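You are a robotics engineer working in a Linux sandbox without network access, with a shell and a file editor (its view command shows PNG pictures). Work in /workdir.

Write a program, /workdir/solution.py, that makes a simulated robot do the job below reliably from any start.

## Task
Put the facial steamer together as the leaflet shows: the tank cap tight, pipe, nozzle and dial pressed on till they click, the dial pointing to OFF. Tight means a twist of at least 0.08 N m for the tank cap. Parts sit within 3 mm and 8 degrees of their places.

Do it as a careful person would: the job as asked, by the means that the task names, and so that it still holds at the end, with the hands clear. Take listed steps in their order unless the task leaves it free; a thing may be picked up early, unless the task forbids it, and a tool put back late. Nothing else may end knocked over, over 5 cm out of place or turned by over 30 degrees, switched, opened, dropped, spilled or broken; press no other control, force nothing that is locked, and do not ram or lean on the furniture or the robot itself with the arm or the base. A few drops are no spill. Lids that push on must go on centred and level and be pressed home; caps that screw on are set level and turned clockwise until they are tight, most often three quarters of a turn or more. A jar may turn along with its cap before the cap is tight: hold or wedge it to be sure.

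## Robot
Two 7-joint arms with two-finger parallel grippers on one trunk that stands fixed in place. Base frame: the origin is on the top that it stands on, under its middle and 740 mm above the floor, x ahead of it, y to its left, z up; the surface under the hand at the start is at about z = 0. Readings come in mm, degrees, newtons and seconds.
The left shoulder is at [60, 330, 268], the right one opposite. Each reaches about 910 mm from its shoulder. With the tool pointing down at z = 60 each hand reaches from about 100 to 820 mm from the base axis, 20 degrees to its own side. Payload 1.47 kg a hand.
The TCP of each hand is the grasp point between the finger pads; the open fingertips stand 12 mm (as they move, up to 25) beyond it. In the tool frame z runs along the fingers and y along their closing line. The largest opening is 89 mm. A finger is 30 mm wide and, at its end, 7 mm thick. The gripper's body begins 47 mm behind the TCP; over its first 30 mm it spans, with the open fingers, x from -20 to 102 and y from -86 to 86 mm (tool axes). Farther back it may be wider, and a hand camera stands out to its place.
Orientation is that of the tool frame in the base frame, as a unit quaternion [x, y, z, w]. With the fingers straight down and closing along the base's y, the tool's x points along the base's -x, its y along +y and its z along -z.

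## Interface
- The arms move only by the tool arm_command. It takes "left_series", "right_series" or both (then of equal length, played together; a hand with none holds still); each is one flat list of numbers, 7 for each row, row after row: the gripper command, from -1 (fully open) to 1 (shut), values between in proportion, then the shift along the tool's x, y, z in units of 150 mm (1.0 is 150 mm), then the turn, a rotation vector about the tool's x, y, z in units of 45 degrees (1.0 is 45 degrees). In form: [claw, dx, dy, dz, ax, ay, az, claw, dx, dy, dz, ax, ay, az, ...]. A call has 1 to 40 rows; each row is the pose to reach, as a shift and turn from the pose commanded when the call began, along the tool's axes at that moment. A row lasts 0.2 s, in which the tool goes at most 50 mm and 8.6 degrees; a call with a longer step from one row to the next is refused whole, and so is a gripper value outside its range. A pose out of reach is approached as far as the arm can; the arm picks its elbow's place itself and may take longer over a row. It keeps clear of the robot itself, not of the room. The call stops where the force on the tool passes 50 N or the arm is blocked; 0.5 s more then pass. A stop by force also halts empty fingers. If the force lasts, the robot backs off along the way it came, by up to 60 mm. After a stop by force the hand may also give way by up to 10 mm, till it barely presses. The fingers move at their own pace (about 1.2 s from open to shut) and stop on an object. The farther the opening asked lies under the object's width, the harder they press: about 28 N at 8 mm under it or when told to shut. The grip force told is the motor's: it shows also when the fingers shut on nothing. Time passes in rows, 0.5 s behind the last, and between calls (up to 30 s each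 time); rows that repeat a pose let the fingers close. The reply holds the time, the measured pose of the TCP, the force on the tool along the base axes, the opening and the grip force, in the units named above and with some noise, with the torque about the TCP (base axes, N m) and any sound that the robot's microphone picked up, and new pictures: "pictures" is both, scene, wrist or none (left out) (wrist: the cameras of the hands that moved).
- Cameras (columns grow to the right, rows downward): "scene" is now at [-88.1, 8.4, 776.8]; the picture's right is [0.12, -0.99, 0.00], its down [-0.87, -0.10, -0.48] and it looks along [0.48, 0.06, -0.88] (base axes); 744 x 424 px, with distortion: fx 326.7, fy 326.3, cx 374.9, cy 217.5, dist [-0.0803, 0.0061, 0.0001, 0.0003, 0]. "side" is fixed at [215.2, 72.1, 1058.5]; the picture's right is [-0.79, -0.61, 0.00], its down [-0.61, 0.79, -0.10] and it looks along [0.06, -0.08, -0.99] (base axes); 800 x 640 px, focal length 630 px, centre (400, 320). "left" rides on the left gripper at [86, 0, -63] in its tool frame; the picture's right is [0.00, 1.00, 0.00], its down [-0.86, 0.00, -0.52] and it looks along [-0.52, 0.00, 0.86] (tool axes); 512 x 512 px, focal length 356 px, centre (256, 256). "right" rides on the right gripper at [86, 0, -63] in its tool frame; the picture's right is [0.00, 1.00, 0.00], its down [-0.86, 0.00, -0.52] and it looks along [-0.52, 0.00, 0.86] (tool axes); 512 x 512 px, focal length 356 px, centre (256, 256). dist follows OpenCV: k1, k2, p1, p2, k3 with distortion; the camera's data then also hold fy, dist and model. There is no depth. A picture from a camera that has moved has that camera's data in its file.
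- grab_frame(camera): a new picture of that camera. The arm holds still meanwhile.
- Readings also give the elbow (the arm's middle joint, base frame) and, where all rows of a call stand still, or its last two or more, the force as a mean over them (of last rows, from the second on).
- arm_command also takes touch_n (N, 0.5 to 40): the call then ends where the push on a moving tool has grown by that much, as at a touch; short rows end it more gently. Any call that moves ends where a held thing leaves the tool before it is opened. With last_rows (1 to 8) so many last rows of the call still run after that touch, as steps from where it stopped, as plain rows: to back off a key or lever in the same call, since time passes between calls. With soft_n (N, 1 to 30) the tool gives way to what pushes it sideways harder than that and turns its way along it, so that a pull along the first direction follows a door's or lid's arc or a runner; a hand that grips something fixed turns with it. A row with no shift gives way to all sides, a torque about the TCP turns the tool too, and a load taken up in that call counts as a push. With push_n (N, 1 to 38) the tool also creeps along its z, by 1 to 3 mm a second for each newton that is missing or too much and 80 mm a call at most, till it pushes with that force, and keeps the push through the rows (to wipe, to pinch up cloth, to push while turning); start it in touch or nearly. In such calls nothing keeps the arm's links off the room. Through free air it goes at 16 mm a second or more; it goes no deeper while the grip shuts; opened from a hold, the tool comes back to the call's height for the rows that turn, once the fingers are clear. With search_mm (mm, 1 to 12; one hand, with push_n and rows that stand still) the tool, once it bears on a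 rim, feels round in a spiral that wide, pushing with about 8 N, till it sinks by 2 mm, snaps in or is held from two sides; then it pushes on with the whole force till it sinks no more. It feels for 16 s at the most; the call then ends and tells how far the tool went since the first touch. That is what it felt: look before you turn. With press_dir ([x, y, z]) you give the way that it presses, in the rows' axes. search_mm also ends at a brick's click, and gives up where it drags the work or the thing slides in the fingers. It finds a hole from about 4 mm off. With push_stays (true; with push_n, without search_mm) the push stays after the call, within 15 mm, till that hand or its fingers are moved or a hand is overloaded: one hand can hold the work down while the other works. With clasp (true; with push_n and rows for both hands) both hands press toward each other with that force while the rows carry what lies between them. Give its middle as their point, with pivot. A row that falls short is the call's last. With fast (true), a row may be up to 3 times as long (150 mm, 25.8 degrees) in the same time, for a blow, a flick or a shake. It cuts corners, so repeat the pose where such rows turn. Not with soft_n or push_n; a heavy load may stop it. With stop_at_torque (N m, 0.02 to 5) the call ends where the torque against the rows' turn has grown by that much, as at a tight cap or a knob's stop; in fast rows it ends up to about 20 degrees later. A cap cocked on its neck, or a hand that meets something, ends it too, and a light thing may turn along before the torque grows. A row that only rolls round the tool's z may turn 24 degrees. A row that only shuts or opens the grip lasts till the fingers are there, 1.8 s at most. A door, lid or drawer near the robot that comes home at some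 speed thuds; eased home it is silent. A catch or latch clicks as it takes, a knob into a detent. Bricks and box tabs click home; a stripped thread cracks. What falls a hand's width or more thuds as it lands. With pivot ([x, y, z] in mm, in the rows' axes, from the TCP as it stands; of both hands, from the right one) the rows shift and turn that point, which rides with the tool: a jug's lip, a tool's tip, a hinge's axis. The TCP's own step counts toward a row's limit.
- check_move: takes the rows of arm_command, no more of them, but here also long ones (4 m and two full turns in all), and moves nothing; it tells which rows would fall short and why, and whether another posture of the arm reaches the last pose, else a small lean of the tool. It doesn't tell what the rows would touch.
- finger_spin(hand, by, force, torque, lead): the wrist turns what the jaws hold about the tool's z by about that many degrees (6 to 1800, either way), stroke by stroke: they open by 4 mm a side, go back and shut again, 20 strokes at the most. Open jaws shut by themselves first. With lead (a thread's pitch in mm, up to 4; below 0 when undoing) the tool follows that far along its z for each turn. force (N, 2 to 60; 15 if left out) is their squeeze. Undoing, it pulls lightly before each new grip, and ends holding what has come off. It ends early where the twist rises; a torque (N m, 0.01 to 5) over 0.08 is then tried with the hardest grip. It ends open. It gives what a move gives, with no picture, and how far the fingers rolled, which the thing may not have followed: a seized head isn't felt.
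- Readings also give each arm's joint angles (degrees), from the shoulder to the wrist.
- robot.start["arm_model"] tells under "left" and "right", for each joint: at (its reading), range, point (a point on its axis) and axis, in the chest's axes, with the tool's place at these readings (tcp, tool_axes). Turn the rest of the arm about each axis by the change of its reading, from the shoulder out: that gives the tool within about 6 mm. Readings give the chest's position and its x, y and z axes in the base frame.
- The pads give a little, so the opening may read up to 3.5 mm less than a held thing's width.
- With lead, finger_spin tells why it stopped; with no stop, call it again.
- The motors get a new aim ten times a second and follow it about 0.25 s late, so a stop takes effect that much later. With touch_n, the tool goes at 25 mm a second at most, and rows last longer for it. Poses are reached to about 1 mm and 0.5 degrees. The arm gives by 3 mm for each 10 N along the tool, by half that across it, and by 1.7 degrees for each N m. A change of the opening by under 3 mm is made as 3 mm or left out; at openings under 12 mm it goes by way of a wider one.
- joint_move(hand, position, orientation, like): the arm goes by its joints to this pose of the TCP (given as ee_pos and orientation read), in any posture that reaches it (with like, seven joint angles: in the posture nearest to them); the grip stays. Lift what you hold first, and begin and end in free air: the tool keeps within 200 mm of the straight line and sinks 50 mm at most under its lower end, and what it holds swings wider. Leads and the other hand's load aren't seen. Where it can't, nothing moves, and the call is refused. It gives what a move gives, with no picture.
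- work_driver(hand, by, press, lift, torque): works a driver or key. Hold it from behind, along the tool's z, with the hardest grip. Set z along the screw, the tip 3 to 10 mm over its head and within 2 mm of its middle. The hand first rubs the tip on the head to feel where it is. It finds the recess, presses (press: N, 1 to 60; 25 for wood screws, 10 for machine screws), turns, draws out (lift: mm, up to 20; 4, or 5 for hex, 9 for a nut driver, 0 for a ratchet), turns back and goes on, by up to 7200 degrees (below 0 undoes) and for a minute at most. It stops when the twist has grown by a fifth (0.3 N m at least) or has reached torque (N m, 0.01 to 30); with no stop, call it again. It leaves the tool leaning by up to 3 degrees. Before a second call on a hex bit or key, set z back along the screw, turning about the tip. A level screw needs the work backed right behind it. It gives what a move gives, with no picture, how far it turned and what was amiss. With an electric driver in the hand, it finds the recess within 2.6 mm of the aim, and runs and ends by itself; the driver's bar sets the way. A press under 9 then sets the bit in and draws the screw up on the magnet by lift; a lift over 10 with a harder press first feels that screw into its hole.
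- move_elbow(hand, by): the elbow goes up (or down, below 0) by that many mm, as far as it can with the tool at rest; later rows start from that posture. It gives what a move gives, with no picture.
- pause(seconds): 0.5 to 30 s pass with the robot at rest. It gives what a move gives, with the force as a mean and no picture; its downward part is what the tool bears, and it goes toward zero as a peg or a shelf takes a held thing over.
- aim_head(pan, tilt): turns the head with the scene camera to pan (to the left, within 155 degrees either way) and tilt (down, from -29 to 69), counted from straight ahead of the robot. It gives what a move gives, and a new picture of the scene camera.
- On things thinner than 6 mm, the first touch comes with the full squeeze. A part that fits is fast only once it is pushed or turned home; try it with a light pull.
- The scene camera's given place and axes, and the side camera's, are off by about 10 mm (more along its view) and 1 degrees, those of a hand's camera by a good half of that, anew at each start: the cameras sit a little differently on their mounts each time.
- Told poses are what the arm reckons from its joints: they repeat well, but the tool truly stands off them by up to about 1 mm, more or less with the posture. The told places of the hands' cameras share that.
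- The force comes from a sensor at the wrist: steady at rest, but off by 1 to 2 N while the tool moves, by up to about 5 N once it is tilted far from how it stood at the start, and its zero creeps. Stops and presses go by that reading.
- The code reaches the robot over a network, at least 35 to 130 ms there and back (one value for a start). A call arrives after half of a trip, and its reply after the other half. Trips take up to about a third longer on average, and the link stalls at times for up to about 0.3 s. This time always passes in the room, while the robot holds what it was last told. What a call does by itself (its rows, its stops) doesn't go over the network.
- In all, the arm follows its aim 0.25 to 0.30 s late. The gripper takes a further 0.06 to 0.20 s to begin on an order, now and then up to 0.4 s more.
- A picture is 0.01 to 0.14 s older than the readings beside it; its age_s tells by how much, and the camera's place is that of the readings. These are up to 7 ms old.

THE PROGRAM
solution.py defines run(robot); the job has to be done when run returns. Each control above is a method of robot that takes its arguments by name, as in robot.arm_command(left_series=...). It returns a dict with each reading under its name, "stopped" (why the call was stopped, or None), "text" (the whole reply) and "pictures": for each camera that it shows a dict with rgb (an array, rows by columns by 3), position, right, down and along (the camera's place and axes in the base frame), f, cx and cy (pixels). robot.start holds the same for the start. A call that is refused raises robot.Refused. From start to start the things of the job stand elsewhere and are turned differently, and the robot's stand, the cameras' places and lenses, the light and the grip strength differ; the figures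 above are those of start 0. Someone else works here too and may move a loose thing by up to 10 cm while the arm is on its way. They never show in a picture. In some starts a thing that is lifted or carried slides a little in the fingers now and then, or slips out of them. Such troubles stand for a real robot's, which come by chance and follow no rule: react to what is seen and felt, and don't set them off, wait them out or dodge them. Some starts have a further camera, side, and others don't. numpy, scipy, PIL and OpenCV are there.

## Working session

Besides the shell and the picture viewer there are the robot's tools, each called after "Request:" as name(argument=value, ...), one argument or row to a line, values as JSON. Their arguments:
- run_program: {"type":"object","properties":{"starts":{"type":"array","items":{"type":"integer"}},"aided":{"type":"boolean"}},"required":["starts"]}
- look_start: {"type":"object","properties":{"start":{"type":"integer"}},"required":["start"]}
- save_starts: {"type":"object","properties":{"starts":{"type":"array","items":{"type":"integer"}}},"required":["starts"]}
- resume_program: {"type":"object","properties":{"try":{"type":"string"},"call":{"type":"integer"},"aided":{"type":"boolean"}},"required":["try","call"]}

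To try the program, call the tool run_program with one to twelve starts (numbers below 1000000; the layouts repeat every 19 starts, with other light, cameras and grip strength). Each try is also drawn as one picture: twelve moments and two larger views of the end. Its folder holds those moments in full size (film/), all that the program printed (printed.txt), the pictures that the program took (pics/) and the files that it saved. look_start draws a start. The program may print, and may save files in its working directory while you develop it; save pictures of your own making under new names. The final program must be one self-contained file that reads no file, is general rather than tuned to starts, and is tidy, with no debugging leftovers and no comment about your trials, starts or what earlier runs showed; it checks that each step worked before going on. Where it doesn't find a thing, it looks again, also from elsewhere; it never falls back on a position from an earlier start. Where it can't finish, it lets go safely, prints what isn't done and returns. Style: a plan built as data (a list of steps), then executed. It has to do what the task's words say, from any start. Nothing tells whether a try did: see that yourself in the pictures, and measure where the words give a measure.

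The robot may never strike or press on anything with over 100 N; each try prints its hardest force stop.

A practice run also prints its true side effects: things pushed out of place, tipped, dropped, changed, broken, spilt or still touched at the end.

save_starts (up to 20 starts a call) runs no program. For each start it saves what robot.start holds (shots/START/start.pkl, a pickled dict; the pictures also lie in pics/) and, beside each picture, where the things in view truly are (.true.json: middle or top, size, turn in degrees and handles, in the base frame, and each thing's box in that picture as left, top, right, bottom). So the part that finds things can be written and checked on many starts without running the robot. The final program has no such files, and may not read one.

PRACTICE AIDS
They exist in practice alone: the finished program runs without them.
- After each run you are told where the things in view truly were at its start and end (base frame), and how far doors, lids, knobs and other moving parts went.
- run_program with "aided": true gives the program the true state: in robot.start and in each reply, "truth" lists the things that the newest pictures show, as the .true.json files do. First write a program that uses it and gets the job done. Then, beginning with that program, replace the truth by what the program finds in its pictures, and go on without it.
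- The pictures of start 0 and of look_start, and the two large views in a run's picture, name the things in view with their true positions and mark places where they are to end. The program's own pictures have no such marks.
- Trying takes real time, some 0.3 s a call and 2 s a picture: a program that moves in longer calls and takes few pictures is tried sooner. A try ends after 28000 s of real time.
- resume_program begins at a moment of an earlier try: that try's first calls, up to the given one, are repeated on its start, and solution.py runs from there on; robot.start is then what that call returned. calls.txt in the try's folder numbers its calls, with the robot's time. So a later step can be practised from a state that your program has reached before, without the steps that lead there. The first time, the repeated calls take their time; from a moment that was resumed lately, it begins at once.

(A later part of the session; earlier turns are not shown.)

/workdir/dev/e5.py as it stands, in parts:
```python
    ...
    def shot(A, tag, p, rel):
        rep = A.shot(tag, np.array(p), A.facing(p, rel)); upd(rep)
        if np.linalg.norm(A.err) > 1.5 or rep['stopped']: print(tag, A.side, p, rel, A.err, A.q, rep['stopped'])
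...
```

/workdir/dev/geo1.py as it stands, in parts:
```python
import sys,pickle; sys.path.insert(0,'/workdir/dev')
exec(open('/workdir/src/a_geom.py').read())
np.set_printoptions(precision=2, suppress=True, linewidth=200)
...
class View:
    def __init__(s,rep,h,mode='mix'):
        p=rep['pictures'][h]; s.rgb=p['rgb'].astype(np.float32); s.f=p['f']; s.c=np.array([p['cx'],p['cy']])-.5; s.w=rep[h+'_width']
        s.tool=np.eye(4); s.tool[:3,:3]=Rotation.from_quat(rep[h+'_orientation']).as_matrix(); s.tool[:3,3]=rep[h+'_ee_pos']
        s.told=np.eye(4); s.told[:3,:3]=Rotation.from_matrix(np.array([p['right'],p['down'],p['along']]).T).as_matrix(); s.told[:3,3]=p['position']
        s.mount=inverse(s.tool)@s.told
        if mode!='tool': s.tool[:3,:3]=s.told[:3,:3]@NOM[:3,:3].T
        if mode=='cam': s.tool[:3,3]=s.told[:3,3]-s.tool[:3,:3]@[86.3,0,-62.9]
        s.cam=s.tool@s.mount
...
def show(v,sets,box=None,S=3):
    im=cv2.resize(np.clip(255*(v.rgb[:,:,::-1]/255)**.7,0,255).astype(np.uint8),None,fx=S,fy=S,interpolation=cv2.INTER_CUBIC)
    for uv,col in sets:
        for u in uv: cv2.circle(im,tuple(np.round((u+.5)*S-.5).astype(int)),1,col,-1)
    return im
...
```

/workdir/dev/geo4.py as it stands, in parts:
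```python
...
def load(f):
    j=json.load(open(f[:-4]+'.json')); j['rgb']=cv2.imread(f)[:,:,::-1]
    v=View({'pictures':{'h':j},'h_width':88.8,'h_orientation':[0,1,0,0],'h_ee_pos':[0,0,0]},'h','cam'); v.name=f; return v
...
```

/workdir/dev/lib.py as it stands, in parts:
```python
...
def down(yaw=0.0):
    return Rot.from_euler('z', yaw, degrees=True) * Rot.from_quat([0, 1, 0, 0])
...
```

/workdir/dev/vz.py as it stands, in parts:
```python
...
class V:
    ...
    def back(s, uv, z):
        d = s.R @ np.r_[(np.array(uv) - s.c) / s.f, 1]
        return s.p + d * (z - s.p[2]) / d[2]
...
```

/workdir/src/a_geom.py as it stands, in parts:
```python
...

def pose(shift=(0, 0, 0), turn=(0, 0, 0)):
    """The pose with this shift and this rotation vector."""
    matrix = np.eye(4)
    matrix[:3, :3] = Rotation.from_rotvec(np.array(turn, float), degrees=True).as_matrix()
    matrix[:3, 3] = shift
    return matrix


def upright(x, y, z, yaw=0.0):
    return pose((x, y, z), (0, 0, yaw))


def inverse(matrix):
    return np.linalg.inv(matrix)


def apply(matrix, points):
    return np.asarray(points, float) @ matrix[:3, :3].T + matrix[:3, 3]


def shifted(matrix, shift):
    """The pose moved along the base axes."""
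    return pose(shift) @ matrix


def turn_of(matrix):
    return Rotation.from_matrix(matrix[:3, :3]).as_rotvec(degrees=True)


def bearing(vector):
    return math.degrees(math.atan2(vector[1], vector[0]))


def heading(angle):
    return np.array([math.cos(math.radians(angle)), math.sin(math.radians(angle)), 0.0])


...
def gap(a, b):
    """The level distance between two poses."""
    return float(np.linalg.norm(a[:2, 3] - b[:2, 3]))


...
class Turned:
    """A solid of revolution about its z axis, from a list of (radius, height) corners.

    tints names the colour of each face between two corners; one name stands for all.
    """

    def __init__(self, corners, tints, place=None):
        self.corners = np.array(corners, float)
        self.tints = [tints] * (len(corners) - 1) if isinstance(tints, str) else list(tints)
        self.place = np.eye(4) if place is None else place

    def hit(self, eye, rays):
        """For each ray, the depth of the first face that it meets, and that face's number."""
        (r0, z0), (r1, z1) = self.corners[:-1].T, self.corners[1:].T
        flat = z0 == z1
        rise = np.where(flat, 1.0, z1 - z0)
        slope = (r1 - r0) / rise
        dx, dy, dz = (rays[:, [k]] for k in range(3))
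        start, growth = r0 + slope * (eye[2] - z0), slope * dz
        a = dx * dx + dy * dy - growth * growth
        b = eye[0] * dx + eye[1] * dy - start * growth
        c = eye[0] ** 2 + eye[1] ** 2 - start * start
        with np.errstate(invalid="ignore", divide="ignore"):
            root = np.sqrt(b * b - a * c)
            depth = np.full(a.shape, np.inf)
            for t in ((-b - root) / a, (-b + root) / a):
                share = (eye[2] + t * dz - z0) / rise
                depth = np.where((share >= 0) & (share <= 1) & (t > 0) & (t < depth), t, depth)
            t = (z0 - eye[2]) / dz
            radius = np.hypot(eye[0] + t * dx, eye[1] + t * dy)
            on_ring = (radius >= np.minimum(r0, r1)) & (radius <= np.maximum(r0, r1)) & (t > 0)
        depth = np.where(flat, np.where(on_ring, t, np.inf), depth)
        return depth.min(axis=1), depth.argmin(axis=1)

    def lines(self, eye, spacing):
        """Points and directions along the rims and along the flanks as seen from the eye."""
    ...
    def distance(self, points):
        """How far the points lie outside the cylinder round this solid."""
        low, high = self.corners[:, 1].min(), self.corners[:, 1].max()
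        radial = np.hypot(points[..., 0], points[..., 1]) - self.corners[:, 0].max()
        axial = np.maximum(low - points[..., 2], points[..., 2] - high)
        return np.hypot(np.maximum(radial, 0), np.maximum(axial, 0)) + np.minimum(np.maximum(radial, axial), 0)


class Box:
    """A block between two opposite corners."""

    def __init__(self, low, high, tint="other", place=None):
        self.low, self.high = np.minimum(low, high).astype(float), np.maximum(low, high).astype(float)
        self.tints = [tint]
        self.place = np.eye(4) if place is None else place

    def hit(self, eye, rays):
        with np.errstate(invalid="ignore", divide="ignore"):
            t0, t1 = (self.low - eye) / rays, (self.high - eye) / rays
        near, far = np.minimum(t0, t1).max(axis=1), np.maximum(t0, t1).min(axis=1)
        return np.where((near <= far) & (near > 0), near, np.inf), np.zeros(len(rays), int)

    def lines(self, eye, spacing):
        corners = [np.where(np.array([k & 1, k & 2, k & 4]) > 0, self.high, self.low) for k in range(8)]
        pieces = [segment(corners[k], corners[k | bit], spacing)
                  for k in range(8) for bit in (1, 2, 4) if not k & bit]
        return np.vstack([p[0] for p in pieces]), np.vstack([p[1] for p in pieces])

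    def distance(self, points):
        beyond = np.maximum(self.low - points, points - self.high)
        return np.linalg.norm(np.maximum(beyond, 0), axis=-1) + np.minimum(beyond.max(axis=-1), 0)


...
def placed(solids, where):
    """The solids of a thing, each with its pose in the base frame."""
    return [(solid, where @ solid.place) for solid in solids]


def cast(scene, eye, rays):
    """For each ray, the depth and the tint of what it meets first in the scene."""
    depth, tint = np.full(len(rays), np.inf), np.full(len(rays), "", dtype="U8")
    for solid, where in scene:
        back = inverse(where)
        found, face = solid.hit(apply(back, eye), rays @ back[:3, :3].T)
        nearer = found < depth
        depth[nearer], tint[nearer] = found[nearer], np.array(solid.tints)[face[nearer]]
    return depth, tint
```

```bash
cd /workdir && python - <<'EOF'
s=open('src/a_geom.py').read()
s=s.replace('''    tints names the colour of each face between two corners; one name stands for all.
    """

    def __init__(self, corners, tints, place=None):
        self.corners = np.array(corners, float)
        self.tints = [tints] * (len(corners) - 1) if isinstance(tints, str) else list(tints)
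        self.place = np.eye(4) if place is None else place

    def hit(self, eye, rays):
        """For each ray, the depth of the first face that it meets, and that face's number."""
''','''    trust tells how well its edges in a picture agree with these measures.
    """

    def __init__(self, corners, tint, place=ORIGIN, trust=1.0):
        self.corners, self.tint, self.place, self.trust = np.array(corners, float), tint, place, trust

    def hit(self, eye, rays):
        """For each ray, the depth of the first face that it meets."""
''')
s=s.replace('''        depth = np.where(flat, np.where(on_ring, t, np.inf), depth)
        return depth.min(axis=1), depth.argmin(axis=1)
''','''        return np.where(flat, np.where(on_ring, t, np.inf), depth).min(axis=1)
''')
s=s.replace('''        """How far the points lie outside the cylinder round this solid."""
        low, high = self.corners[:, 1].min(), self.corners[:, 1].max()
        radial = np.hypot(points[..., 0], points[..., 1]) - self.corners[:, 0].max()
        axial = np.maximum(low - points[..., 2], points[..., 2] - high)
        return np.hypot(np.maximum(radial, 0), np.maximum(axial, 0)) + np.minimum(np.maximum(radial, axial), 0)
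''','''        """How far the points lie from the faces."""
        along = np.diff(self.corners, axis=0)
        offset = np.c_[np.hypot(points[:, 0], points[:, 1]), points[:, 2]][:, None] - self.corners[:-1]
        share = np.clip((offset * along).sum(axis=2) / (along * along).sum(axis=1), 0, 1)
        return np.linalg.norm(offset - share[..., None] * along, axis=2).min(axis=1)
''')
s=s.replace('''    def __init__(self, low, high, tint="other", place=None):
        self.low, self.high = np.minimum(low, high).astype(float), np.maximum(low, high).astype(float)
        self.tints = [tint]
        self.place = np.eye(4) if place is None else place
''','''    def __init__(self, low, high, tint="", trust=0.0):
        self.low, self.high = np.minimum(low, high).astype(float), np.maximum(low, high).astype(float)
        self.tint, self.place, self.trust = tint, ORIGIN, trust
''')
s=s.replace('''near, np.inf), np.zeros(len(rays), int)''','''near, np.inf)''')
s=s.replace('''        beyond = np.maximum(self.low - points, points - self.high)
        return np.linalg.norm(np.maximum(beyond, 0), axis=-1) + np.minimum(beyond.max(axis=-1), 0)
''','''        return np.linalg.norm(points - np.clip(points, self.low, self.high), axis=1)

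    def skin(self, spacing):
        """Points spread over the faces."""
        axes = [np.linspace(a, b, math.ceil((b - a) / spacing) + 1) for a, b in zip(self.low, self.high)]
        points = np.stack(np.meshgrid(*axes), axis=-1).reshape(-1, 3)
        return points[((points == self.low) | (points == self.high)).any(axis=1)]
''')
s=s.replace('''        found, face = solid.hit(apply(back, eye), rays @ back[:3, :3].T)
        nearer = found < depth
        depth[nearer], tint[nearer] = found[nearer], np.array(solid.tints)[face[nearer]]
''','''        found = solid.hit(apply(back, eye), rays @ back[:3, :3].T)
        nearer = found < depth
        depth[nearer], tint[nearer] = found[nearer], solid.tint
''')
s=s.replace('''def pose(shift=(0, 0, 0), turn=(0, 0, 0)):''','''ORIGIN = np.eye(4)
UP = np.array([0.0, 0.0, 1.0])


def pose(shift=(0, 0, 0), turn=(0, 0, 0)):''')
open('src/a_geom.py','w').write(s)
EOF
cat > src/b_things.py <<'EOF'


# ----------------------------------------------------------------------------
# The things of the job. Each has its origin under its middle, on its own axis.
# ----------------------------------------------------------------------------

@dataclass(frozen=True, eq=False)
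class Thing:
    name: str
    solids: list
    radius: float           # of the circle round its footprint
    height: float
    period: float = 0.0     # the turn after which it looks the same; 0 for a round thing
    grain: float = 1.5      # how finely a picture has to be scanned for it
    width: float = 0.0      # between the fingers
    grip: float = 0.0       # the height of the fingertips on it


def ring(outer, inner, low, high, tint, at=(0, 0, 0), bevel=2.0):
    corners = [(outer, low), (outer, high), (inner + bevel, high), (inner, high - bevel), (inner, low)]
    return Turned(corners, tint, pose(at))


def rod(radius, low, high, tint, at=(0, 0, 0), trust=1.0):
    return Turned([(0, low), (radius, low), (radius, high), (0, high)], tint, pose(at), trust)


def tray_solids():
    rims = [Box((-108, side * 86, 0), (108, side * 90, 14), "grey", 1.0) for side in (-1, 1)]
    rims += [Box((side * 116, -78, 0), (side * 120, 78, 14), "grey", 1.0) for side in (-1, 1)]
    return rims + [Box((-118, -88, 0), (118, 88, TRAY_FLOOR), "grey")]


TRAY_FLOOR = 4.0
DECK = 45.0
WELL, SOCKET, SHAFT = (-42, 22, 0), (44, 22, 0), (0, -37, 0)

TRAYS = [Thing(f"{which} tray", tray_solids(), 150, 14, period=180, grain=10) for which in ("first", "second")]
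BODY = Thing("body", [
    Box((-85, -62.5, 0), (85, 62.5, DECK), "white", 0.1),
    ring(31.5, 26.4, DECK, 63, "pink", WELL),
    ring(11.5, 8.3, DECK, 53, "dark", WELL, bevel=1.5),
    ring(21, 15.3, DECK, 62, "pink", SOCKET),
    rod(3, DECK, 56, "white", SHAFT, trust=0.3),
], 106, 63, period=360, grain=4)
FILTER = Thing("filter", [rod(8, 0, 30, "dark")], 8, 30, width=16, grip=19.5)
TANK = Thing("tank", [
    Turned([(0, 0), (26, 0), (26, 76), (14, 85), (14, 98), (0, 98)], "blue"),
], 26, 98, grain=2, width=52, grip=50)
CAP = Thing("cap", [rod(18, 0, 17, "white")], 18, 17, width=36, grip=5.5)
PIPE = Thing("pipe", [
    ring(15, 10, 0, 100, "white"),
    Turned([(15, 82), (20, 82), (20, 86), (15, 86)], "pink"),
], 20, 100, width=30, grip=87)
BASKET = Thing("basket", [
    Turned([(0, 0), (9.6, 0), (9.6, 18), (14.5, 18), (14.5, 28), (8, 28), (6, 26), (6, 3), (0, 3)], "green"),
], 14.5, 28, width=29, grip=19.5)
WICK = Thing("wick", [rod(5.8, 0, 37, "yellow")], 6, 37, width=12, grip=26.5)
NOZZLE = Thing("nozzle", [
    Turned([(0, 0), (20, 0), (20, 53), (17.5, 59.5), (11, 64.3), (0, 66)], "pink"),
    Turned([(12.1, 0), (13.9, 34.8), (0, 34.8)], "pink", pose((0, 0, 47.5), (68.3, 0, 0))),
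], 20, 66, period=360, grain=2, width=40, grip=25)
DIAL = Thing("dial", [rod(12, 0, 17, "pink")], 12, 17, width=24, grip=4)
PARTS = [FILTER, TANK, CAP, PIPE, BASKET, WICK, NOZZLE, DIAL]


# ----------------------------------------------------------------------------
# The gripper, in the tool frame
# ----------------------------------------------------------------------------

FULL_OPENING = 88.8
FINGER_HALF_WIDTH = 15.0
HAND_BODY = [
    Box((-27, -52, -44), (27, 52, -80)),
    Box((-38, -52, -80), (38, 52, -150)),
    Box((-56, -18, -82), (-38, 18, -118)),
    Box((-38, -54, -150), (38, 54, -200)),
    Box((70, -24, -56), (108, 24, -100)),
    Box((38, -15, -95), (100, 15, -130)),
]


def fingertip(opening):
    """How far the fingertips stand beyond the TCP."""
    return float(np.interp(opening, (0, 12, 24, 36, 52, 70, 89), (24.4, 25.3, 25.2, 24.6, 22.7, 18.5, 12.3)))


def finger_solids(opening):
    tip, inner, half = fingertip(opening), opening / 2, FINGER_HALF_WIDTH
    return [box for side in (-1, 1) for box in (
        Box((-half, side * inner, tip), (half, side * (inner + 7), tip - 12)),
        Box((-half, side * inner, tip - 12), (half, side * (inner + 13), tip - 55)),
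        Box((-11, side * (inner + 5), tip - 30), (11, side * (inner + 30), tip - 55)),
        Box((-11, side * inner, tip - 55), (11, side * (0.7 * inner + 54), tip - 100)),
    )]
EOF
cat > src/c_vision.py <<'EOF'


# ----------------------------------------------------------------------------
# Seeing: a thing's edges are projected into a picture and compared with it
# ----------------------------------------------------------------------------

CHANNELS = np.array([(0.33, 0.33, 0.33), (1.5, -2.1, 0.6), (0.3, 0.9, -1.2)], np.float32)  # light, red, yellow
HUES = {"yellow": (0, 0, 1), "green": (0, -1, 0), "blue": (0, -0.5, -0.85), "pink": (0, 1, 0),
        "dark": (-1, 0, 0), "grey": (0, 0, -1)}
CLEAR_EDGE = 0.035  # the change per pixel, as a share of the brightness
DIRECTIONS = 16


class View:
    """A picture without distortion, and the pose of its camera (x right, y down, z along)."""

    def __init__(self, picture, camera=None):
        self.camera = told_camera(picture) if camera is None else camera
        self.focal = np.array([picture["f"], picture.get("fy", picture["f"])])
        self.centre = np.array([picture["cx"], picture["cy"]]) - 0.5
        rgb = np.asarray(picture["rgb"], np.float32)
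        if "dist" in picture:
            lens = np.eye(3)
            lens[:2] = np.c_[np.diag(self.focal), self.centre]
            rgb = cv2.undistort(rgb, lens, np.asarray(picture["dist"], float))
        self.colours = cv2.GaussianBlur(rgb @ CHANNELS.T, (0, 0), 0.6)
        self.size = np.array(rgb.shape[1::-1])

    @property
    def eye(self):
        return self.camera[:3, 3]

    def depth(self, points):
        return (points - self.eye) @ self.camera[:3, 2]

    def scale(self, point):
        """The size of a pixel at this point."""
        return max(float(self.depth(point)), 60.0) / self.focal[0]

    def project(self, points):
        local = (points - self.eye) @ self.camera[:3, :3]
        return local[..., :2] / np.maximum(local[..., 2:], 1.0) * self.focal + self.centre

    def rays(self, pixels):
        return np.c_[(pixels - self.centre) / self.focal, np.ones(len(pixels))] @ self.camera[:3, :3].T

    def shows(self, pixels, margin=4):
        return ((pixels >= margin) & (pixels < self.size - margin)).all(axis=-1)

    def sample(self, pixels):
        at = [pixels[..., 1], pixels[..., 0]]
        return np.stack([map_coordinates(self.colours[..., k], at, order=1, mode="nearest") for k in range(3)], -1)


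def told_camera(picture):
    camera = np.eye(4)
    camera[:3, :3] = Rotation.from_matrix(np.c_[picture["right"], picture["down"], picture["along"]]).as_matrix()
    camera[:3, 3] = picture["position"]
    return camera


@dataclass
class Outline:
    """The edges of a thing that a view should show."""
    points: np.ndarray      # in the thing's frame
    normals: np.ndarray     # in the picture, away from the side that has the hue
    hues: np.ndarray        # the colour that falls off along the normal; zero where it is not known
    rim: np.ndarray         # whether the edge parts two solids, or one from the background
    trust: np.ndarray
    shown: float            # the share of its edges that are neither hidden nor outside the picture


def outline(view, solids, where, others=(), spacing=4.0):
    """The outline of solids at a pose, behind the scene of others, with a point every few pixels."""
    scene = placed(solids, where)
    step = spacing * view.scale(where[:3, 3])
    points, ahead, trust = [], [], []
    for solid, frame in scene:
        if solid.trust:
            along, direction = solid.lines(apply(inverse(frame), view.eye), step)
            points.append(apply(frame, along))
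            ahead.append(apply(frame, along + 0.1 * direction))
            trust.append(np.full(len(along), solid.trust))
    points, trust = np.vstack(points), np.concatenate(trust)
    pixels, depth = view.project(points), view.depth(points)
    normals = (view.project(np.vstack(ahead)) - pixels)[:, ::-1] * (1, -1)
    normals /= np.linalg.norm(normals, axis=1, keepdims=True) + 1e-9
    depths, tints = (found.reshape(3, -1) for found in
                     cast(scene, view.eye, view.rays(np.vstack([pixels, pixels - normals, pixels + normals]))))
    facing = depths[0] > depth - 1.0
    keep = facing & view.shows(pixels) & (cast(others, view.eye, view.rays(pixels))[0] > depth - 1.0)
    hues = np.zeros((len(points), 3))
    for tint, hue in reversed(HUES.items()):
        for side, sign in ((1, 1), (2, -1)):
            hues[(tints[side] == tint) & (tints[3 - side] != tint)] = sign * np.array(hue)
    return Outline(apply(inverse(where), points[keep]), normals[keep], hues[keep],
                   (tints[1] != tints[2])[keep], trust[keep], keep.sum() / max(facing.sum(), 1))


def edge_strength(fall, hues):
    """How strongly a fall of colour across an edge speaks for it."""
    plain = np.linalg.norm(fall, axis=-1)
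    return np.where(hues.any(axis=-1), np.maximum(0.3 * plain + (fall * hues).sum(axis=-1), 0), plain)


def find_edges(view, shape, where, reach):
    """For each point of an outline, how far along its normal the picture has an edge, and how clear it is."""
    pixels = view.project(apply(where, shape.points))
    steps = np.arange(-reach - 1.5, reach + 1.6, 0.5)
    across = pixels[:, None] + steps[:, None] * shape.normals[:, None]
    along = shape.normals[:, None, ::-1] * (1, -1)
    profile = sum(view.sample(across + shift * along) for shift in (-1.2, 0, 1.2)) / 3
    light = profile[..., :1].mean(axis=1, keepdims=True) + 20
    strength = edge_strength((profile[:, :-4] - profile[:, 4:]) / (2 * light), shape.hues[:, None])
    before, middle, after = strength[:, :-2], strength[:, 1:-1], strength[:, 2:]
    peaks = np.where((middle >= before) & (middle > after), middle, 0)
    pick = np.arange(len(pixels)), (peaks * np.exp(-(steps[3:-3] / reach) ** 2)).argmax(axis=1)
    bend = np.minimum(before[pick] - 2 * middle[pick] + after[pick], -1e-9)
    offsets = steps[3:-3][pick[1]] + np.clip(0.25 * (before[pick] - after[pick]) / bend, -0.25, 0.25)
    return offsets, np.tanh(peaks[pick] / CLEAR_EDGE) ** 2


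class Match:
    """The edges that one view shows of a thing, as lines on which the points of its outline should lie."""

    def __init__(self, view, solids, where, others, reach):
        self.view, self.shape = view, outline(view, solids, where, others)
        self.offsets, self.clearness = find_edges(view, self.shape, where, reach)
        self.lines = self.across(where) + self.offsets
        self.weights = self.clearness * self.shape.trust * np.where(self.shape.rim, 1.0, 0.5)
        self.tolerance = 0.7 + 0.3 / view.scale(where[:3, 3])

    def across(self, where):
        return (self.view.project(apply(where, self.shape.points)) * self.shape.normals).sum(axis=1)

    def misfit(self, where, scatter):
        """Residuals in units of their scatter, with the far ones played down."""
        error = (self.across(where) - self.lines) / scatter
        return np.sqrt(self.weights * np.log1p(error ** 2)) * np.sign(error)

    def support(self):
        """The share of the outline's rim that has a clear edge close by."""
        counts = self.shape.trust * np.where(self.shape.rim, 1.0, 0.15)
        return float(counts @ (self.clearness * (np.abs(self.offsets) < self.tolerance)) / (counts.sum() + 1))


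@dataclass
class Sighting:
    pose: np.ndarray
    support: float
    shown: float


def nudged(where, change, axes):
    """The pose after a shift and a turn about its origin, both given along the axes of another pose."""
    frame = axes.copy()
    frame[:3, 3] = where[:3, 3]
    return frame @ pose(change[:3], change[3:]) @ inverse(frame) @ where


def refine(view, solids, guess, others, slack, reach=5.0, axes=ORIGIN):
    """The pose near guess that fits the picture best; slack tells how unsure each of its six measures is."""
    slack = np.array(slack, float)
    spread = np.diag(slack)[:, slack > 0]
    change, where = np.zeros(spread.shape[1]), guess
    for span in (reach, reach, (reach + 2) / 2, 2.0):
        match = Match(view, solids, where, others, span)
        change = least_squares(lambda c: np.r_[match.misfit(nudged(guess, spread @ c, axes), span / 4), c],
                               change, max_nfev=8).x
        where = nudged(guess, spread @ change, axes)
    match = Match(view, solids, where, others, 3.0)
    return Sighting(where, match.support(), match.shape.shown)


class EdgeMaps:
    """A shrunken picture's answer to edges of each direction and hue that lie within a pixel of each place."""

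    def __init__(self, view, shrink):
        self.shrink = shrink
        small = cv2.resize(view.colours, None, fx=1 / shrink, fy=1 / shrink, interpolation=cv2.INTER_AREA)
        light = cv2.blur(small[..., 0], (5, 5))[..., None] + 20
        self.slopes = [cv2.Sobel(small, cv2.CV_32F, *order, scale=1 / 8) / light for order in ((1, 0), (0, 1))]
        self.maps = {}

    def answer(self, hue, direction):
        if (hue, direction) not in self.maps:
            cos, sin, _ = heading(direction * 360 / DIRECTIONS).astype(np.float32)
            x, y = self.slopes
            strength = edge_strength(-cos * x - sin * y, np.array(hue, np.float32))
            strength -= np.linalg.norm(sin * x - cos * y, axis=-1)
            answer = cv2.dilate(np.tanh(np.maximum(strength, 0) / (2 * CLEAR_EDGE)), np.ones((3, 3)))
            self.maps[hue, direction] = np.pad(answer, 1)
        return self.maps[hue, direction]

    def score(self, shape, pixels):
        """The mean answer to an outline, for each row of pixels of its points."""
        height, width = self.slopes[0].shape[:2]
        columns, rows = np.clip((pixels + 0.5) / self.shrink + 1, 0, (width + 1, height + 1)).astype(int).T
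        directions = np.round(np.arctan2(*shape.normals.T[::-1]) * DIRECTIONS / (2 * math.pi)).astype(int)
        counts = np.sqrt(shape.trust) * np.where(shape.rim, 1.0, 0.3)
        return sum(count * self.answer(tuple(hue), direction % DIRECTIONS)[row, column] for
                   count, hue, direction, row, column in
                   zip(counts, shape.hues, directions, rows, columns)) / (counts.sum() / shape.shown)


def scan(view, thing, rests, spots, step, count=4):
    """The few likeliest poses of a thing that stands in one of the rests on one of the spots."""
    spots = spots[view.shows(view.project(spots)) & (view.depth(spots) > 60)]
    if not len(spots):
        return []
    scale = view.scale(np.median(spots, axis=0))
    maps = EdgeMaps(view, max(1.0, step / scale / 2))
    spacing = max(3.0, (thing.radius + thing.height / 3) / scale / 6)
    tiles = np.unique(spots[:, :2] // (0.3 * scale * view.focal[0]), axis=0, return_inverse=True)[1].ravel()
    scores = np.zeros((len(rests), len(spots)))
    for tile in range(tiles.max() + 1):
        members = tiles == tile
        middle = spots[members].mean(axis=0)
        for row, rest in enumerate(rests):
            shape = outline(view, thing.solids, shifted(rest, middle), spacing=spacing)
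            if shape.shown > 0.4:
                points = spots[members, None] + apply(rest, shape.points)
                scores[row, members] = maps.score(shape, view.project(points))
    found = []
    while len(found) < count and scores.max() > 0.25:
        row, column = np.unravel_index(scores.argmax(), scores.shape)
        found.append(shifted(rests[row], spots[column]))
        alike = [np.linalg.norm(turn_of(inverse(rests[row]) @ rest)) < 40 for rest in rests]
        scores[np.ix_(alike, np.linalg.norm(spots - spots[column], axis=1) < 4 * step)] = 0
    return found
EOF
cat > dev/v.py <<'EOF'
import sys, pickle, time, json, glob
for f in sorted(glob.glob('/workdir/src/[a-c]_*.py')): exec(open(f).read())
np.set_printoptions(precision=1, suppress=True, linewidth=200)
NAMES={'steamer body':BODY,'charcoal filter':FILTER,'water tank':TANK,'tank cap':CAP,'steam pipe':PIPE,'aroma basket':BASKET,'aroma wick':WICK,'swivel nozzle':NOZZLE,'dial knob':DIAL,'left steamer tray':TRAYS[0],'right steamer tray':TRAYS[1]}
def true_pose(t):
    p=upright(t['centre'][0],t['centre'][1],t['foot_top_z'][0],t['yaw'])
    if 'nozzle' in t['name']: p=p@pose((0,9,0))
    return p
def grid(c,reach,step,z):
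    a=np.arange(-reach,reach+.1,step); return np.array([(c[0]+x,c[1]+y,z) for x in a for y in a])
def rests_of(thing,step):
    n=max(1,math.ceil(thing.period/math.degrees(step/min(thing.radius*1.2,60 if thing is BODY else 999))/1.5))
    return [upright(0,0,0,k*thing.period/n) for k in range(n)]
def draw(view,rgb,items,S=2,gamma=.7):
    im=cv2.resize(np.clip(255*(np.asarray(rgb)[:,:,::-1]/255)**gamma,0,255).astype(np.uint8),None,fx=S,fy=S,interpolation=cv2.INTER_CUBIC)
    for solids,where,others in items:
        m=Match(view,solids,where,others,3.)
        for u,o,c,r in zip(view.project(apply(where,m.shape.points)),m.offsets,m.clearness,m.shape.rim):
            good=abs(o)<m.tolerance and c>.5
            cv2.circle(im,tuple(int(x) for x in np.round((u+.5)*S-.5)),1,((0,255,0) if r else (255,255,0)) if good else ((0,0,255) if r else (255,0,255)),-1)
    return im
def rgb_of(view): return np.clip(view.colours@np.linalg.inv(CHANNELS.T),0,255)
EOF
cat > dev/t1.py <<'EOF'
exec(open('/workdir/dev/v.py').read())
ims=[]
for s in range(19):
    d=pickle.load(open(f'shots/{s}/start.pkl','rb')); v=View(d['pictures']['scene'])
    tr={}
    for f in glob.glob(f'shots/{s}/**/*.true.json',recursive=True):
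        j=json.load(open(f)); j=j if isinstance(j,list) else j.get('things',j)
        for t in j: tr[t['name']]=t
    items=[]; out=[]
    for th,n in ((BODY,3),(TRAYS[0],5)):
        t0=time.time(); step=max(th.grain,2*2.5)
        spots=np.array([(x,y,0) for x in np.arange(100,480,step) for y in np.arange(-650,500,step)])
        res=[refine(v,th.solids,p,[],(20,20,10,0,0,10),4) for p in scan(v,th,rests_of(th,step),spots,step,n)]
        truth=[true_pose(t) for k,t in tr.items() if k in NAMES and NAMES[k].radius==th.radius]
        res.sort(key=lambda r:-r.support)
        out.append(' '.join('%.2f(%d)'%(r.support,min(gap(r.pose,t) for t in truth)) for r in res)+' %.1fs'%(time.time()-t0))
        items+=[(th.solids,r.pose,[]) for r in res[:1 if th is BODY else 2]]
    print(s,' | '.join(out))
    ims.append(draw(v,rgb_of(v),items,1)[100:380,100:640])
cv2.imwrite('dev/a.png',np.vstack([np.hstack(ims[k:k+3]) for k in range(0,18,3)]))
EOF
ls shots/0 shots/0/pics | head -20; python dev/t1.py
```

```text
shots/0:
pics
start.pkl

shots/0/pics:
000_left.json
000_left.png
000_left.true.json
000_right.json
000_right.png
000_right.true.json
000_scene.json
000_scene.png
000_scene.true.json
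000_side.json
000_side.png
000_side.true.json
0 0.79(13) 0.60(29) 0.57(15) 17.9s | 0.79(17) 0.76(9) 0.45(265) 0.36(38) 0.36(41) 2.4s
1 0.78(6) 0.58(70) 0.57(17) 18.2s | 0.79(5) 0.52(42) 0.37(39) 0.36(53) 0.36(54) 2.2s
2 0.82(13) 0.64(31) 0.61(50) 18.4s | 0.70(19) 0.69(10) 0.32(358) 0.31(217) 0.31(48) 2.5s
3 0.80(10) 0.63(8) 0.56(48) 18.7s | 0.73(6) 0.68(14) 0.42(283) 0.42(283) 0.32(281) 2.5s
4 0.77(12) 0.63(10) 0.56(41) 19.0s | 0.70(11) 0.64(15) 0.41(38) 0.35(367) 0.24(278) 2.3s
5 0.86(19) 0.66(35) 0.63(84) 18.9s | 0.74(19) 0.46(22) 0.39(244) 0.32(26) 0.26(31) 2.6s
6 0.79(3) 0.61(19) 0.59(34) 18.7s | 0.77(4) 0.73(3) 0.37(27) 0.34(22) 0.20(36) 1.8s
7 0.82(8) 0.67(11) 0.60(57) 16.5s | 0.72(6) 0.63(8) 0.39(289) 0.27(44) 0.17(309) 2.1s
8 0.79(12) 0.61(6) 0.56(39) 17.3s | 0.71(12) 0.66(10) 0.42(23) 0.33(343) 0.25(321) 2.2s
9 0.83(4) 0.63(22) 0.61(17) 17.5s | 0.76(6) 0.35(40) 0.35(40) 0.33(43) 0.29(45) 2.1s
10 0.82(16) 0.64(12) 0.61(32) 17.3s | 0.78(16) 0.42(86) 0.38(48) 0.33(33) 0.27(249) 2.1s
11 0.83(6) 0.62(14) 0.61(27) 17.9s | 0.78(6) 0.42(42) 0.35(42) 0.32(48) 0.27(353) 2.1s
12 0.79(2) 0.61(18) 0.59(22) 17.9s | 0.79(2) 0.34(40) 0.26(323) 0.14(36) 0.13(48) 2.3s
13 0.83(12) 0.66(14) 0.63(73) 17.7s | 0.78(7) 0.45(298) 0.40(46) 0.34(370) 0.24(47) 2.3s
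14 0.81(16) 0.59(42) 0.59(18) 17.6s | 0.72(14) 0.70(18) 0.44(266) 0.22(70) 0.12(237) 2.1s
15 0.84(7) 0.63(25) 0.61(91) 18.8s | 0.71(10) 0.61(7) 0.35(37) 0.30(335) 0.27(45) 2.6s
16 0.76(15) 0.57(9) 0.54(35) 20.1s | 0.70(12) 0.65(16) 0.41(197) 0.39(21) 0.26(236) 2.7s
17 0.85(17) 0.69(36) 0.61(7) 20.4s | 0.73(20) 0.59(18) 0.44(342) 0.43(303) 0.14(276) 2.3s
18 0.83(14) 0.63(60) 0.60(9) 21.0s | 0.76(11) 0.49(359) 0.35(34) 0.35(58) 0.34(57) 2.7s
```

```bash
cd /workdir && python - <<'EOF'
s=open('src/c_vision.py').read()
a=s.index('    def score(self, shape, pixels):'); b=s.index('def scan(')
s=s[:a]+'''    def score(self, view, shape, rest, spots):
        """The mean answer to a sample of the outline's points, with the thing on each of the spots."""
        counts = np.cumsum(np.sqrt(shape.trust) * np.where(shape.rim, 1.0, 0.3))
        sample = np.searchsorted(counts, (np.arange(SCAN_POINTS) + 0.5) / SCAN_POINTS * counts[-1])
        limit = np.array(self.slopes[0].shape[1::-1]) + 1
        total = 0.0
        for point, normal, hue in zip(apply(rest, shape.points[sample]), shape.normals[sample], shape.hues[sample]):
            column, row = np.clip((view.project(spots + point) + 0.5) / self.shrink + 1, 0, limit).astype(int).T
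            total += self.answer(tuple(hue), round(bearing(normal) * DIRECTIONS / 360) % DIRECTIONS)[row, column]
        return total / SCAN_POINTS * shape.shown


'''+s[b:]
s=s.replace('''                points = spots[members, None] + apply(rest, shape.points)
                scores[row, members] = maps.score(shape, view.project(points))
''','''                scores[row, members] = maps.score(view, shape, rest, spots[members])
''')
s=s.replace("DIRECTIONS = 16\n","DIRECTIONS = 16\nSCAN_POINTS = 70\n")
open('src/c_vision.py','w').write(s)
EOF
python dev/t1.py
```

```text
0 0.79(13) 0.60(45) 0.56(71) 8.4s | 0.79(17) 0.76(9) 0.36(38) 0.36(41) 0.35(265) 2.7s
1 0.78(6) 0.61(82) 0.57(17) 8.2s | 0.79(5) 0.52(42) 0.37(39) 0.36(53) 0.36(54) 2.5s
2 0.82(13) 0.64(31) 0.60(50) 7.5s | 0.74(11) 0.70(19) 0.32(358) 0.31(217) 0.31(48) 2.4s
3 0.80(10) 0.58(60) 0.56(48) 8.6s | 0.73(6) 0.68(14) 0.42(283) 0.42(283) 0.32(282) 2.6s
4 0.77(12) 0.59(81) 0.56(41) 8.4s | 0.69(11) 0.64(15) 0.40(296) 0.35(367) 0.33(53) 2.6s
5 0.86(19) 0.63(84) 0.63(49) 7.3s | 0.74(19) 0.46(22) 0.33(241) 0.32(26) 0.23(54) 2.1s
6 0.79(3) 0.59(34) 0.55(73) 8.1s | 0.77(4) 0.73(3) 0.37(27) 0.34(23) 0.20(36) 2.4s
7 0.82(8) 0.67(11) 0.63(70) 8.2s | 0.72(6) 0.63(8) 0.39(289) 0.22(40) 0.13(326) 2.4s
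8 0.79(12) 0.59(92) 0.56(39) 7.6s | 0.71(12) 0.66(10) 0.42(23) 0.35(337) 0.34(216) 2.2s
9 0.83(4) 0.63(22) 0.61(17) 8.1s | 0.76(6) 0.35(40) 0.32(44) 0.29(45) 0.22(62) 2.3s
10 0.82(16) 0.62(43) 0.60(82) 8.1s | 0.78(16) 0.42(86) 0.36(49) 0.33(238) 0.27(249) 2.3s
11 0.83(6) 0.62(23) 0.59(55) 7.3s | 0.78(6) 0.42(42) 0.35(42) 0.34(89) 0.21(353) 2.3s
12 0.79(2) 0.58(24) 0.57(54) 7.4s | 0.79(2) 0.34(40) 0.28(57) 0.26(323) 0.24(60) 2.3s
13 0.83(12) 0.62(54) 0.60(30) 7.4s | 0.78(7) 0.41(302) 0.40(46) 0.34(370) 0.24(47) 2.3s
14 0.81(16) 0.60(18) 0.58(37) 7.1s | 0.72(14) 0.44(266) 0.43(21) 0.34(24) 0.22(69) 2.2s
15 0.84(7) 0.61(93) 0.59(60) 7.2s | 0.71(10) 0.61(7) 0.35(37) 0.27(45) 0.27(37) 2.3s
16 0.76(15) 0.57(9) 0.55(99) 7.6s | 0.70(12) 0.65(16) 0.41(238) 0.39(21) 0.26(237) 2.5s
17 0.85(17) 0.64(74) 0.62(60) 7.6s | 0.73(20) 0.59(18) 0.44(342) 0.42(302) 0.34(373) 2.1s
18 0.83(14) 0.62(59) 0.60(79) 7.1s | 0.76(11) 0.49(359) 0.35(34) 0.35(58) 0.19(55) 2.2s
```

View /workdir/dev/a.png

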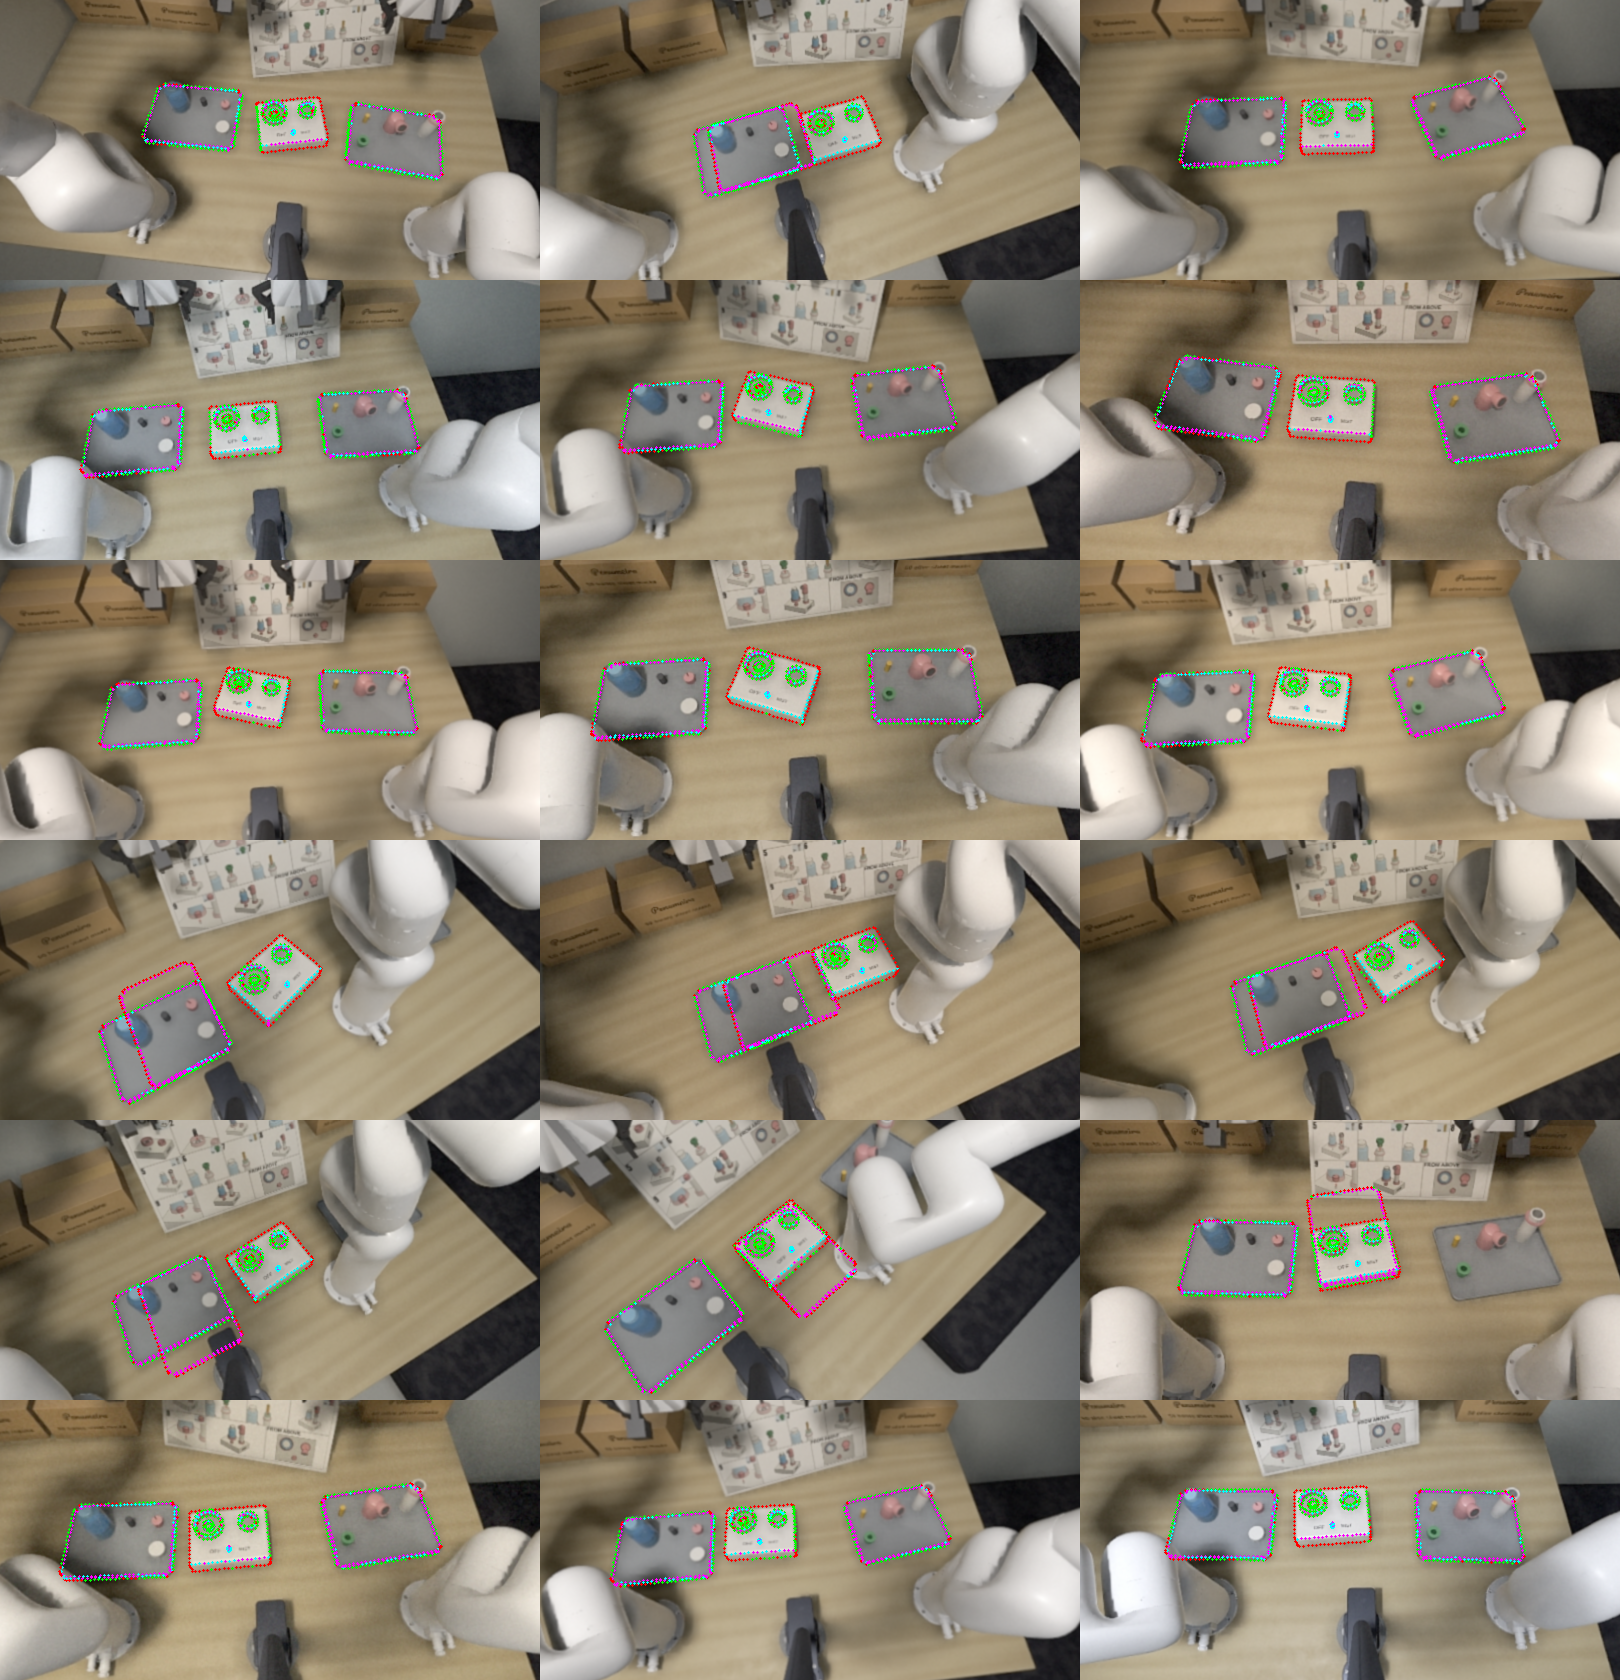

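```bash
cd /workdir && python - <<'EOF'
s=open('src/b_things.py').read()
a=s.index('def tray_solids():'); b=s.index('TRAY_FLOOR = 4.0')
s=s[:a]+s[b:]
s=s.replace('''TRAYS = [Thing(f"{which} tray", tray_solids(), 150, 14, period=180, grain=10) for which in ("first", "second")]
''','''TRAY_WALLS = [Box((-120, side * 85, 0), (120, side * 90, 14)) for side in (-1, 1)] + \\
             [Box((side * 115, -90, 0), (side * 120, 90, 14)) for side in (-1, 1)]
TRAYS = [Thing(name, [Box((-119, -89, 2), (119, 89, 13), "grey", 1.0)], 150, 14, period=180, grain=8)
         for name in ("first tray", "second tray")]
''')
open('src/b_things.py','w').write(s)
EOF
cat >> src/c_vision.py <<'EOF'


def solve_mount(shots, mount):
    """Where a camera sits on its wrist, from views of the body at rest.

    Each shot holds a view, the wrist's pose, what hides the body and the body's pose as that view alone gave it.
    Returns the mount, the body's pose and the least support that any view gives them.
    """
    spread = np.array([8, 8, 8, 0.8, 0.8, 0.8, 50, 50, 20])
    last = shots[-1][3]

    def unpack(change):
        x, y, yaw = (change * spread)[6:]
        return (mount @ pose(*(change * spread)[:6].reshape(2, 3)),
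                upright(last[0, 3] + x, last[1, 3] + y, 0, bearing(last[:, 0]) + yaw))

    def seen_as(change):
        seat, body = unpack(change)
        return [view.camera @ inverse(wrist @ seat) @ body for view, wrist, _, _ in shots]

    def matched(poses, span):
        return [Match(view, BODY.solids, where, others, span) for (view, _, others, _), where in zip(shots, poses)]

    def residuals(change, matches, scatter):
        return np.concatenate([m.misfit(where, scatter) for m, where in zip(matches, seen_as(change))] + [change])

    change, poses = np.zeros(len(spread)), [shot[3] for shot in shots]
    for span, scatter in ((3, 8.0), (4, 1.0), (2, 0.5), (2, 0.4)):
        change = least_squares(residuals, change, args=(matched(poses, span), scatter), max_nfev=15).x
        poses = seen_as(change)
    return (*unpack(change), min(match.support() for match in matched(poses, 3)))
EOF
cat >> dev/v.py <<'EOF'
def tool_of(rep,side):
    T=np.eye(4); T[:3,:3]=Rotation.from_quat(rep[side+'_orientation']).as_matrix(); T[:3,3]=rep[side+'_ee_pos']; return T
def wrist_of(rep,side):
    W=told_camera(rep['pictures'][side]); W[:3,3]=rep[side+'_ee_pos']; return W
def own(rep,side): return placed(finger_solids(rep[side+'_width']),tool_of(rep,side))
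EOF
cat > dev/t2.py <<'EOF'
exec(open('/workdir/dev/v.py').read())
cal={}; ims=[]
for run in ('006_start3','006_start10','006_start13','006_start16'):
    L=pickle.load(open(f'runs/{run}/log.pkl','rb'))
    for side in ('left','right'):
        reps=[(t,r) for t,s,r in L if s==side and t.startswith('body')]
        if side=='left' and run[-2:] in('10','13'): continue
        mount=inverse(wrist_of(reps[0][1],side))@told_camera(reps[0][1]['pictures'][side]); shots=[]; out=[]
        t0=time.time()
        for tag,rep in reps:
            W=wrist_of(rep,side); v=View(rep['pictures'][side],W@mount)
            g=true_pose([t for t in rep['truth'] if t['name']=='steamer body'][0])
            c=scan(v,BODY,[upright(0,0,z,bearing(g[:,0])+a) for a in(-4,0,4) for z in (-12,0,12)],grid(g[:2,3],30,3,0),3,2)
            r=max((refine(v,BODY.solids,p,own(rep,side),(10,10,10,1,1,5),6) for p in c),key=lambda r:r.support)
            out.append('%s %.2f %s'%(tag[5:],r.support,(r.pose-g)[:3,3])); shots.append((v,W,own(rep,side),r.pose))
        m,b,sup=solve_mount(shots,mount); d=inverse(mount)@m
        print(run,side,out); print('   ->',d[:3,3],turn_of(d).round(2).tolist(),'body err',(b-g)[:2,3],round(bearing(b[:,0])-bearing(g[:,0]),1),'sup %.2f'%sup,'%.1fs'%(time.time()-t0))
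        cal[run,side]=m
        v=View(reps[-1][1]['pictures'][side],shots[-1][1]@m); ims.append(draw(v,rgb_of(v),[(BODY.solids,b,shots[-1][2])],2)[::-1,::-1][250:850,200:830])
pickle.dump(cal,open('dev/cal1.pkl','wb'))
cv2.imwrite('dev/a.png',np.vstack([np.hstack(ims[k:k+3]) for k in (0,3)]))
print([t for t,s,r in L])
EOF
python dev/t2.py
```

```text
006_start3 left ['far 0.83 [  1.7   6.7 -10.3]', 'near 0.90 [ 1.9  7.  -9.7]', ' 0.90 [  7.6  -0.5 -10.5]', ' 0.89 [  1.9   6.7 -10.2]', ' 0.86 [-5.8  1.7 -9.9]']
   -> [  4.9  -0.  -10.9] [-0.32, -0.13, 0.16] body err [0.7 0.5] 0.2 sup 0.82 3.7s
006_start3 right ['far 0.78 [ -3.6  -7.1 -13. ]', 'near 0.82 [ -3.6  -5.8 -12.4]', ' 0.85 [ -6.3   4.3 -12.8]', ' 0.81 [ -3.5  -6.4 -12.8]', ' 0.87 [  7.7  -3.6 -13.4]']
   -> [  3.1   1.3 -14.5] [0.25, -0.79, 1.05] body err [0.4 0.2] -0.5 sup 0.78 3.3s
006_start10 right ['far 0.78 [ 3.2 -0.9 -5.4]', 'near 0.81 [ 3.3  0.3 -5.1]', ' 0.87 [-0.8 -3.3 -5.4]', ' 0.86 [ 3.1 -0.2 -5.2]', ' 0.89 [ 0.3  3.5 -5.8]']
   -> [-1.6  6.3 -2.7] [0.25, 0.01, -0.64] body err [-0.5  0.2] 1.3 sup 0.79 3.9s
006_start13 right ['far 0.79 [ 3.9  0.9 -8.7]', 'near 0.52 [  1.7  -1.6 -12.4]', ' 0.84 [ 2.5 -2.  -8.6]', ' 0.80 [ 2.6  1.5 -8.6]', ' 0.88 [-1.1  1.7 -8.8]']
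   -> [ 5.8  5.3 -6. ] [-0.34, -1.48, 0.56] body err [ 0.4 -0.1] -1.3 sup 0.77 4.2s
006_start16 left ['far 0.83 [ -9.8   5.8 -19.2]', 'near 0.88 [ -8.2   6.3 -18.4]', ' 0.88 [  6.2   9.2 -18.8]', ' 0.88 [ -8.8   6.2 -18.6]', ' 0.79 [ -5.8  -9.  -18.4]']
   -> [ -1.8   1.5 -20.9] [0.13, -0.06, -1.35] body err [0.  0.1] 1.2 sup 0.80 4.0s
006_start16 right ['far 0.80 [-2.1  5.7  1.4]', 'near 0.77 [-2.8  4.5  1.7]', ' 0.86 [4.9 1.8 1.5]', ' 0.81 [-2.5  4.7  1.6]', ' 0.89 [-5.1 -3.   1. ]']
   -> [ 2.9 -0.5  2.7] [-0.72, 0.58, -1.19] body err [-0.2 -0.6] 0.8 sup 0.78 4.4s
['body far', 'body near', 'body', 'body', 'body', 'tray', 'charcoal filter', 'water tank', 'tank cap', 'dial knob', 'body far', 'body near', 'body', 'body', 'body', 'tray', 'steam pipe', 'swivel nozzle', 'aroma wick', 'aroma basket']
```

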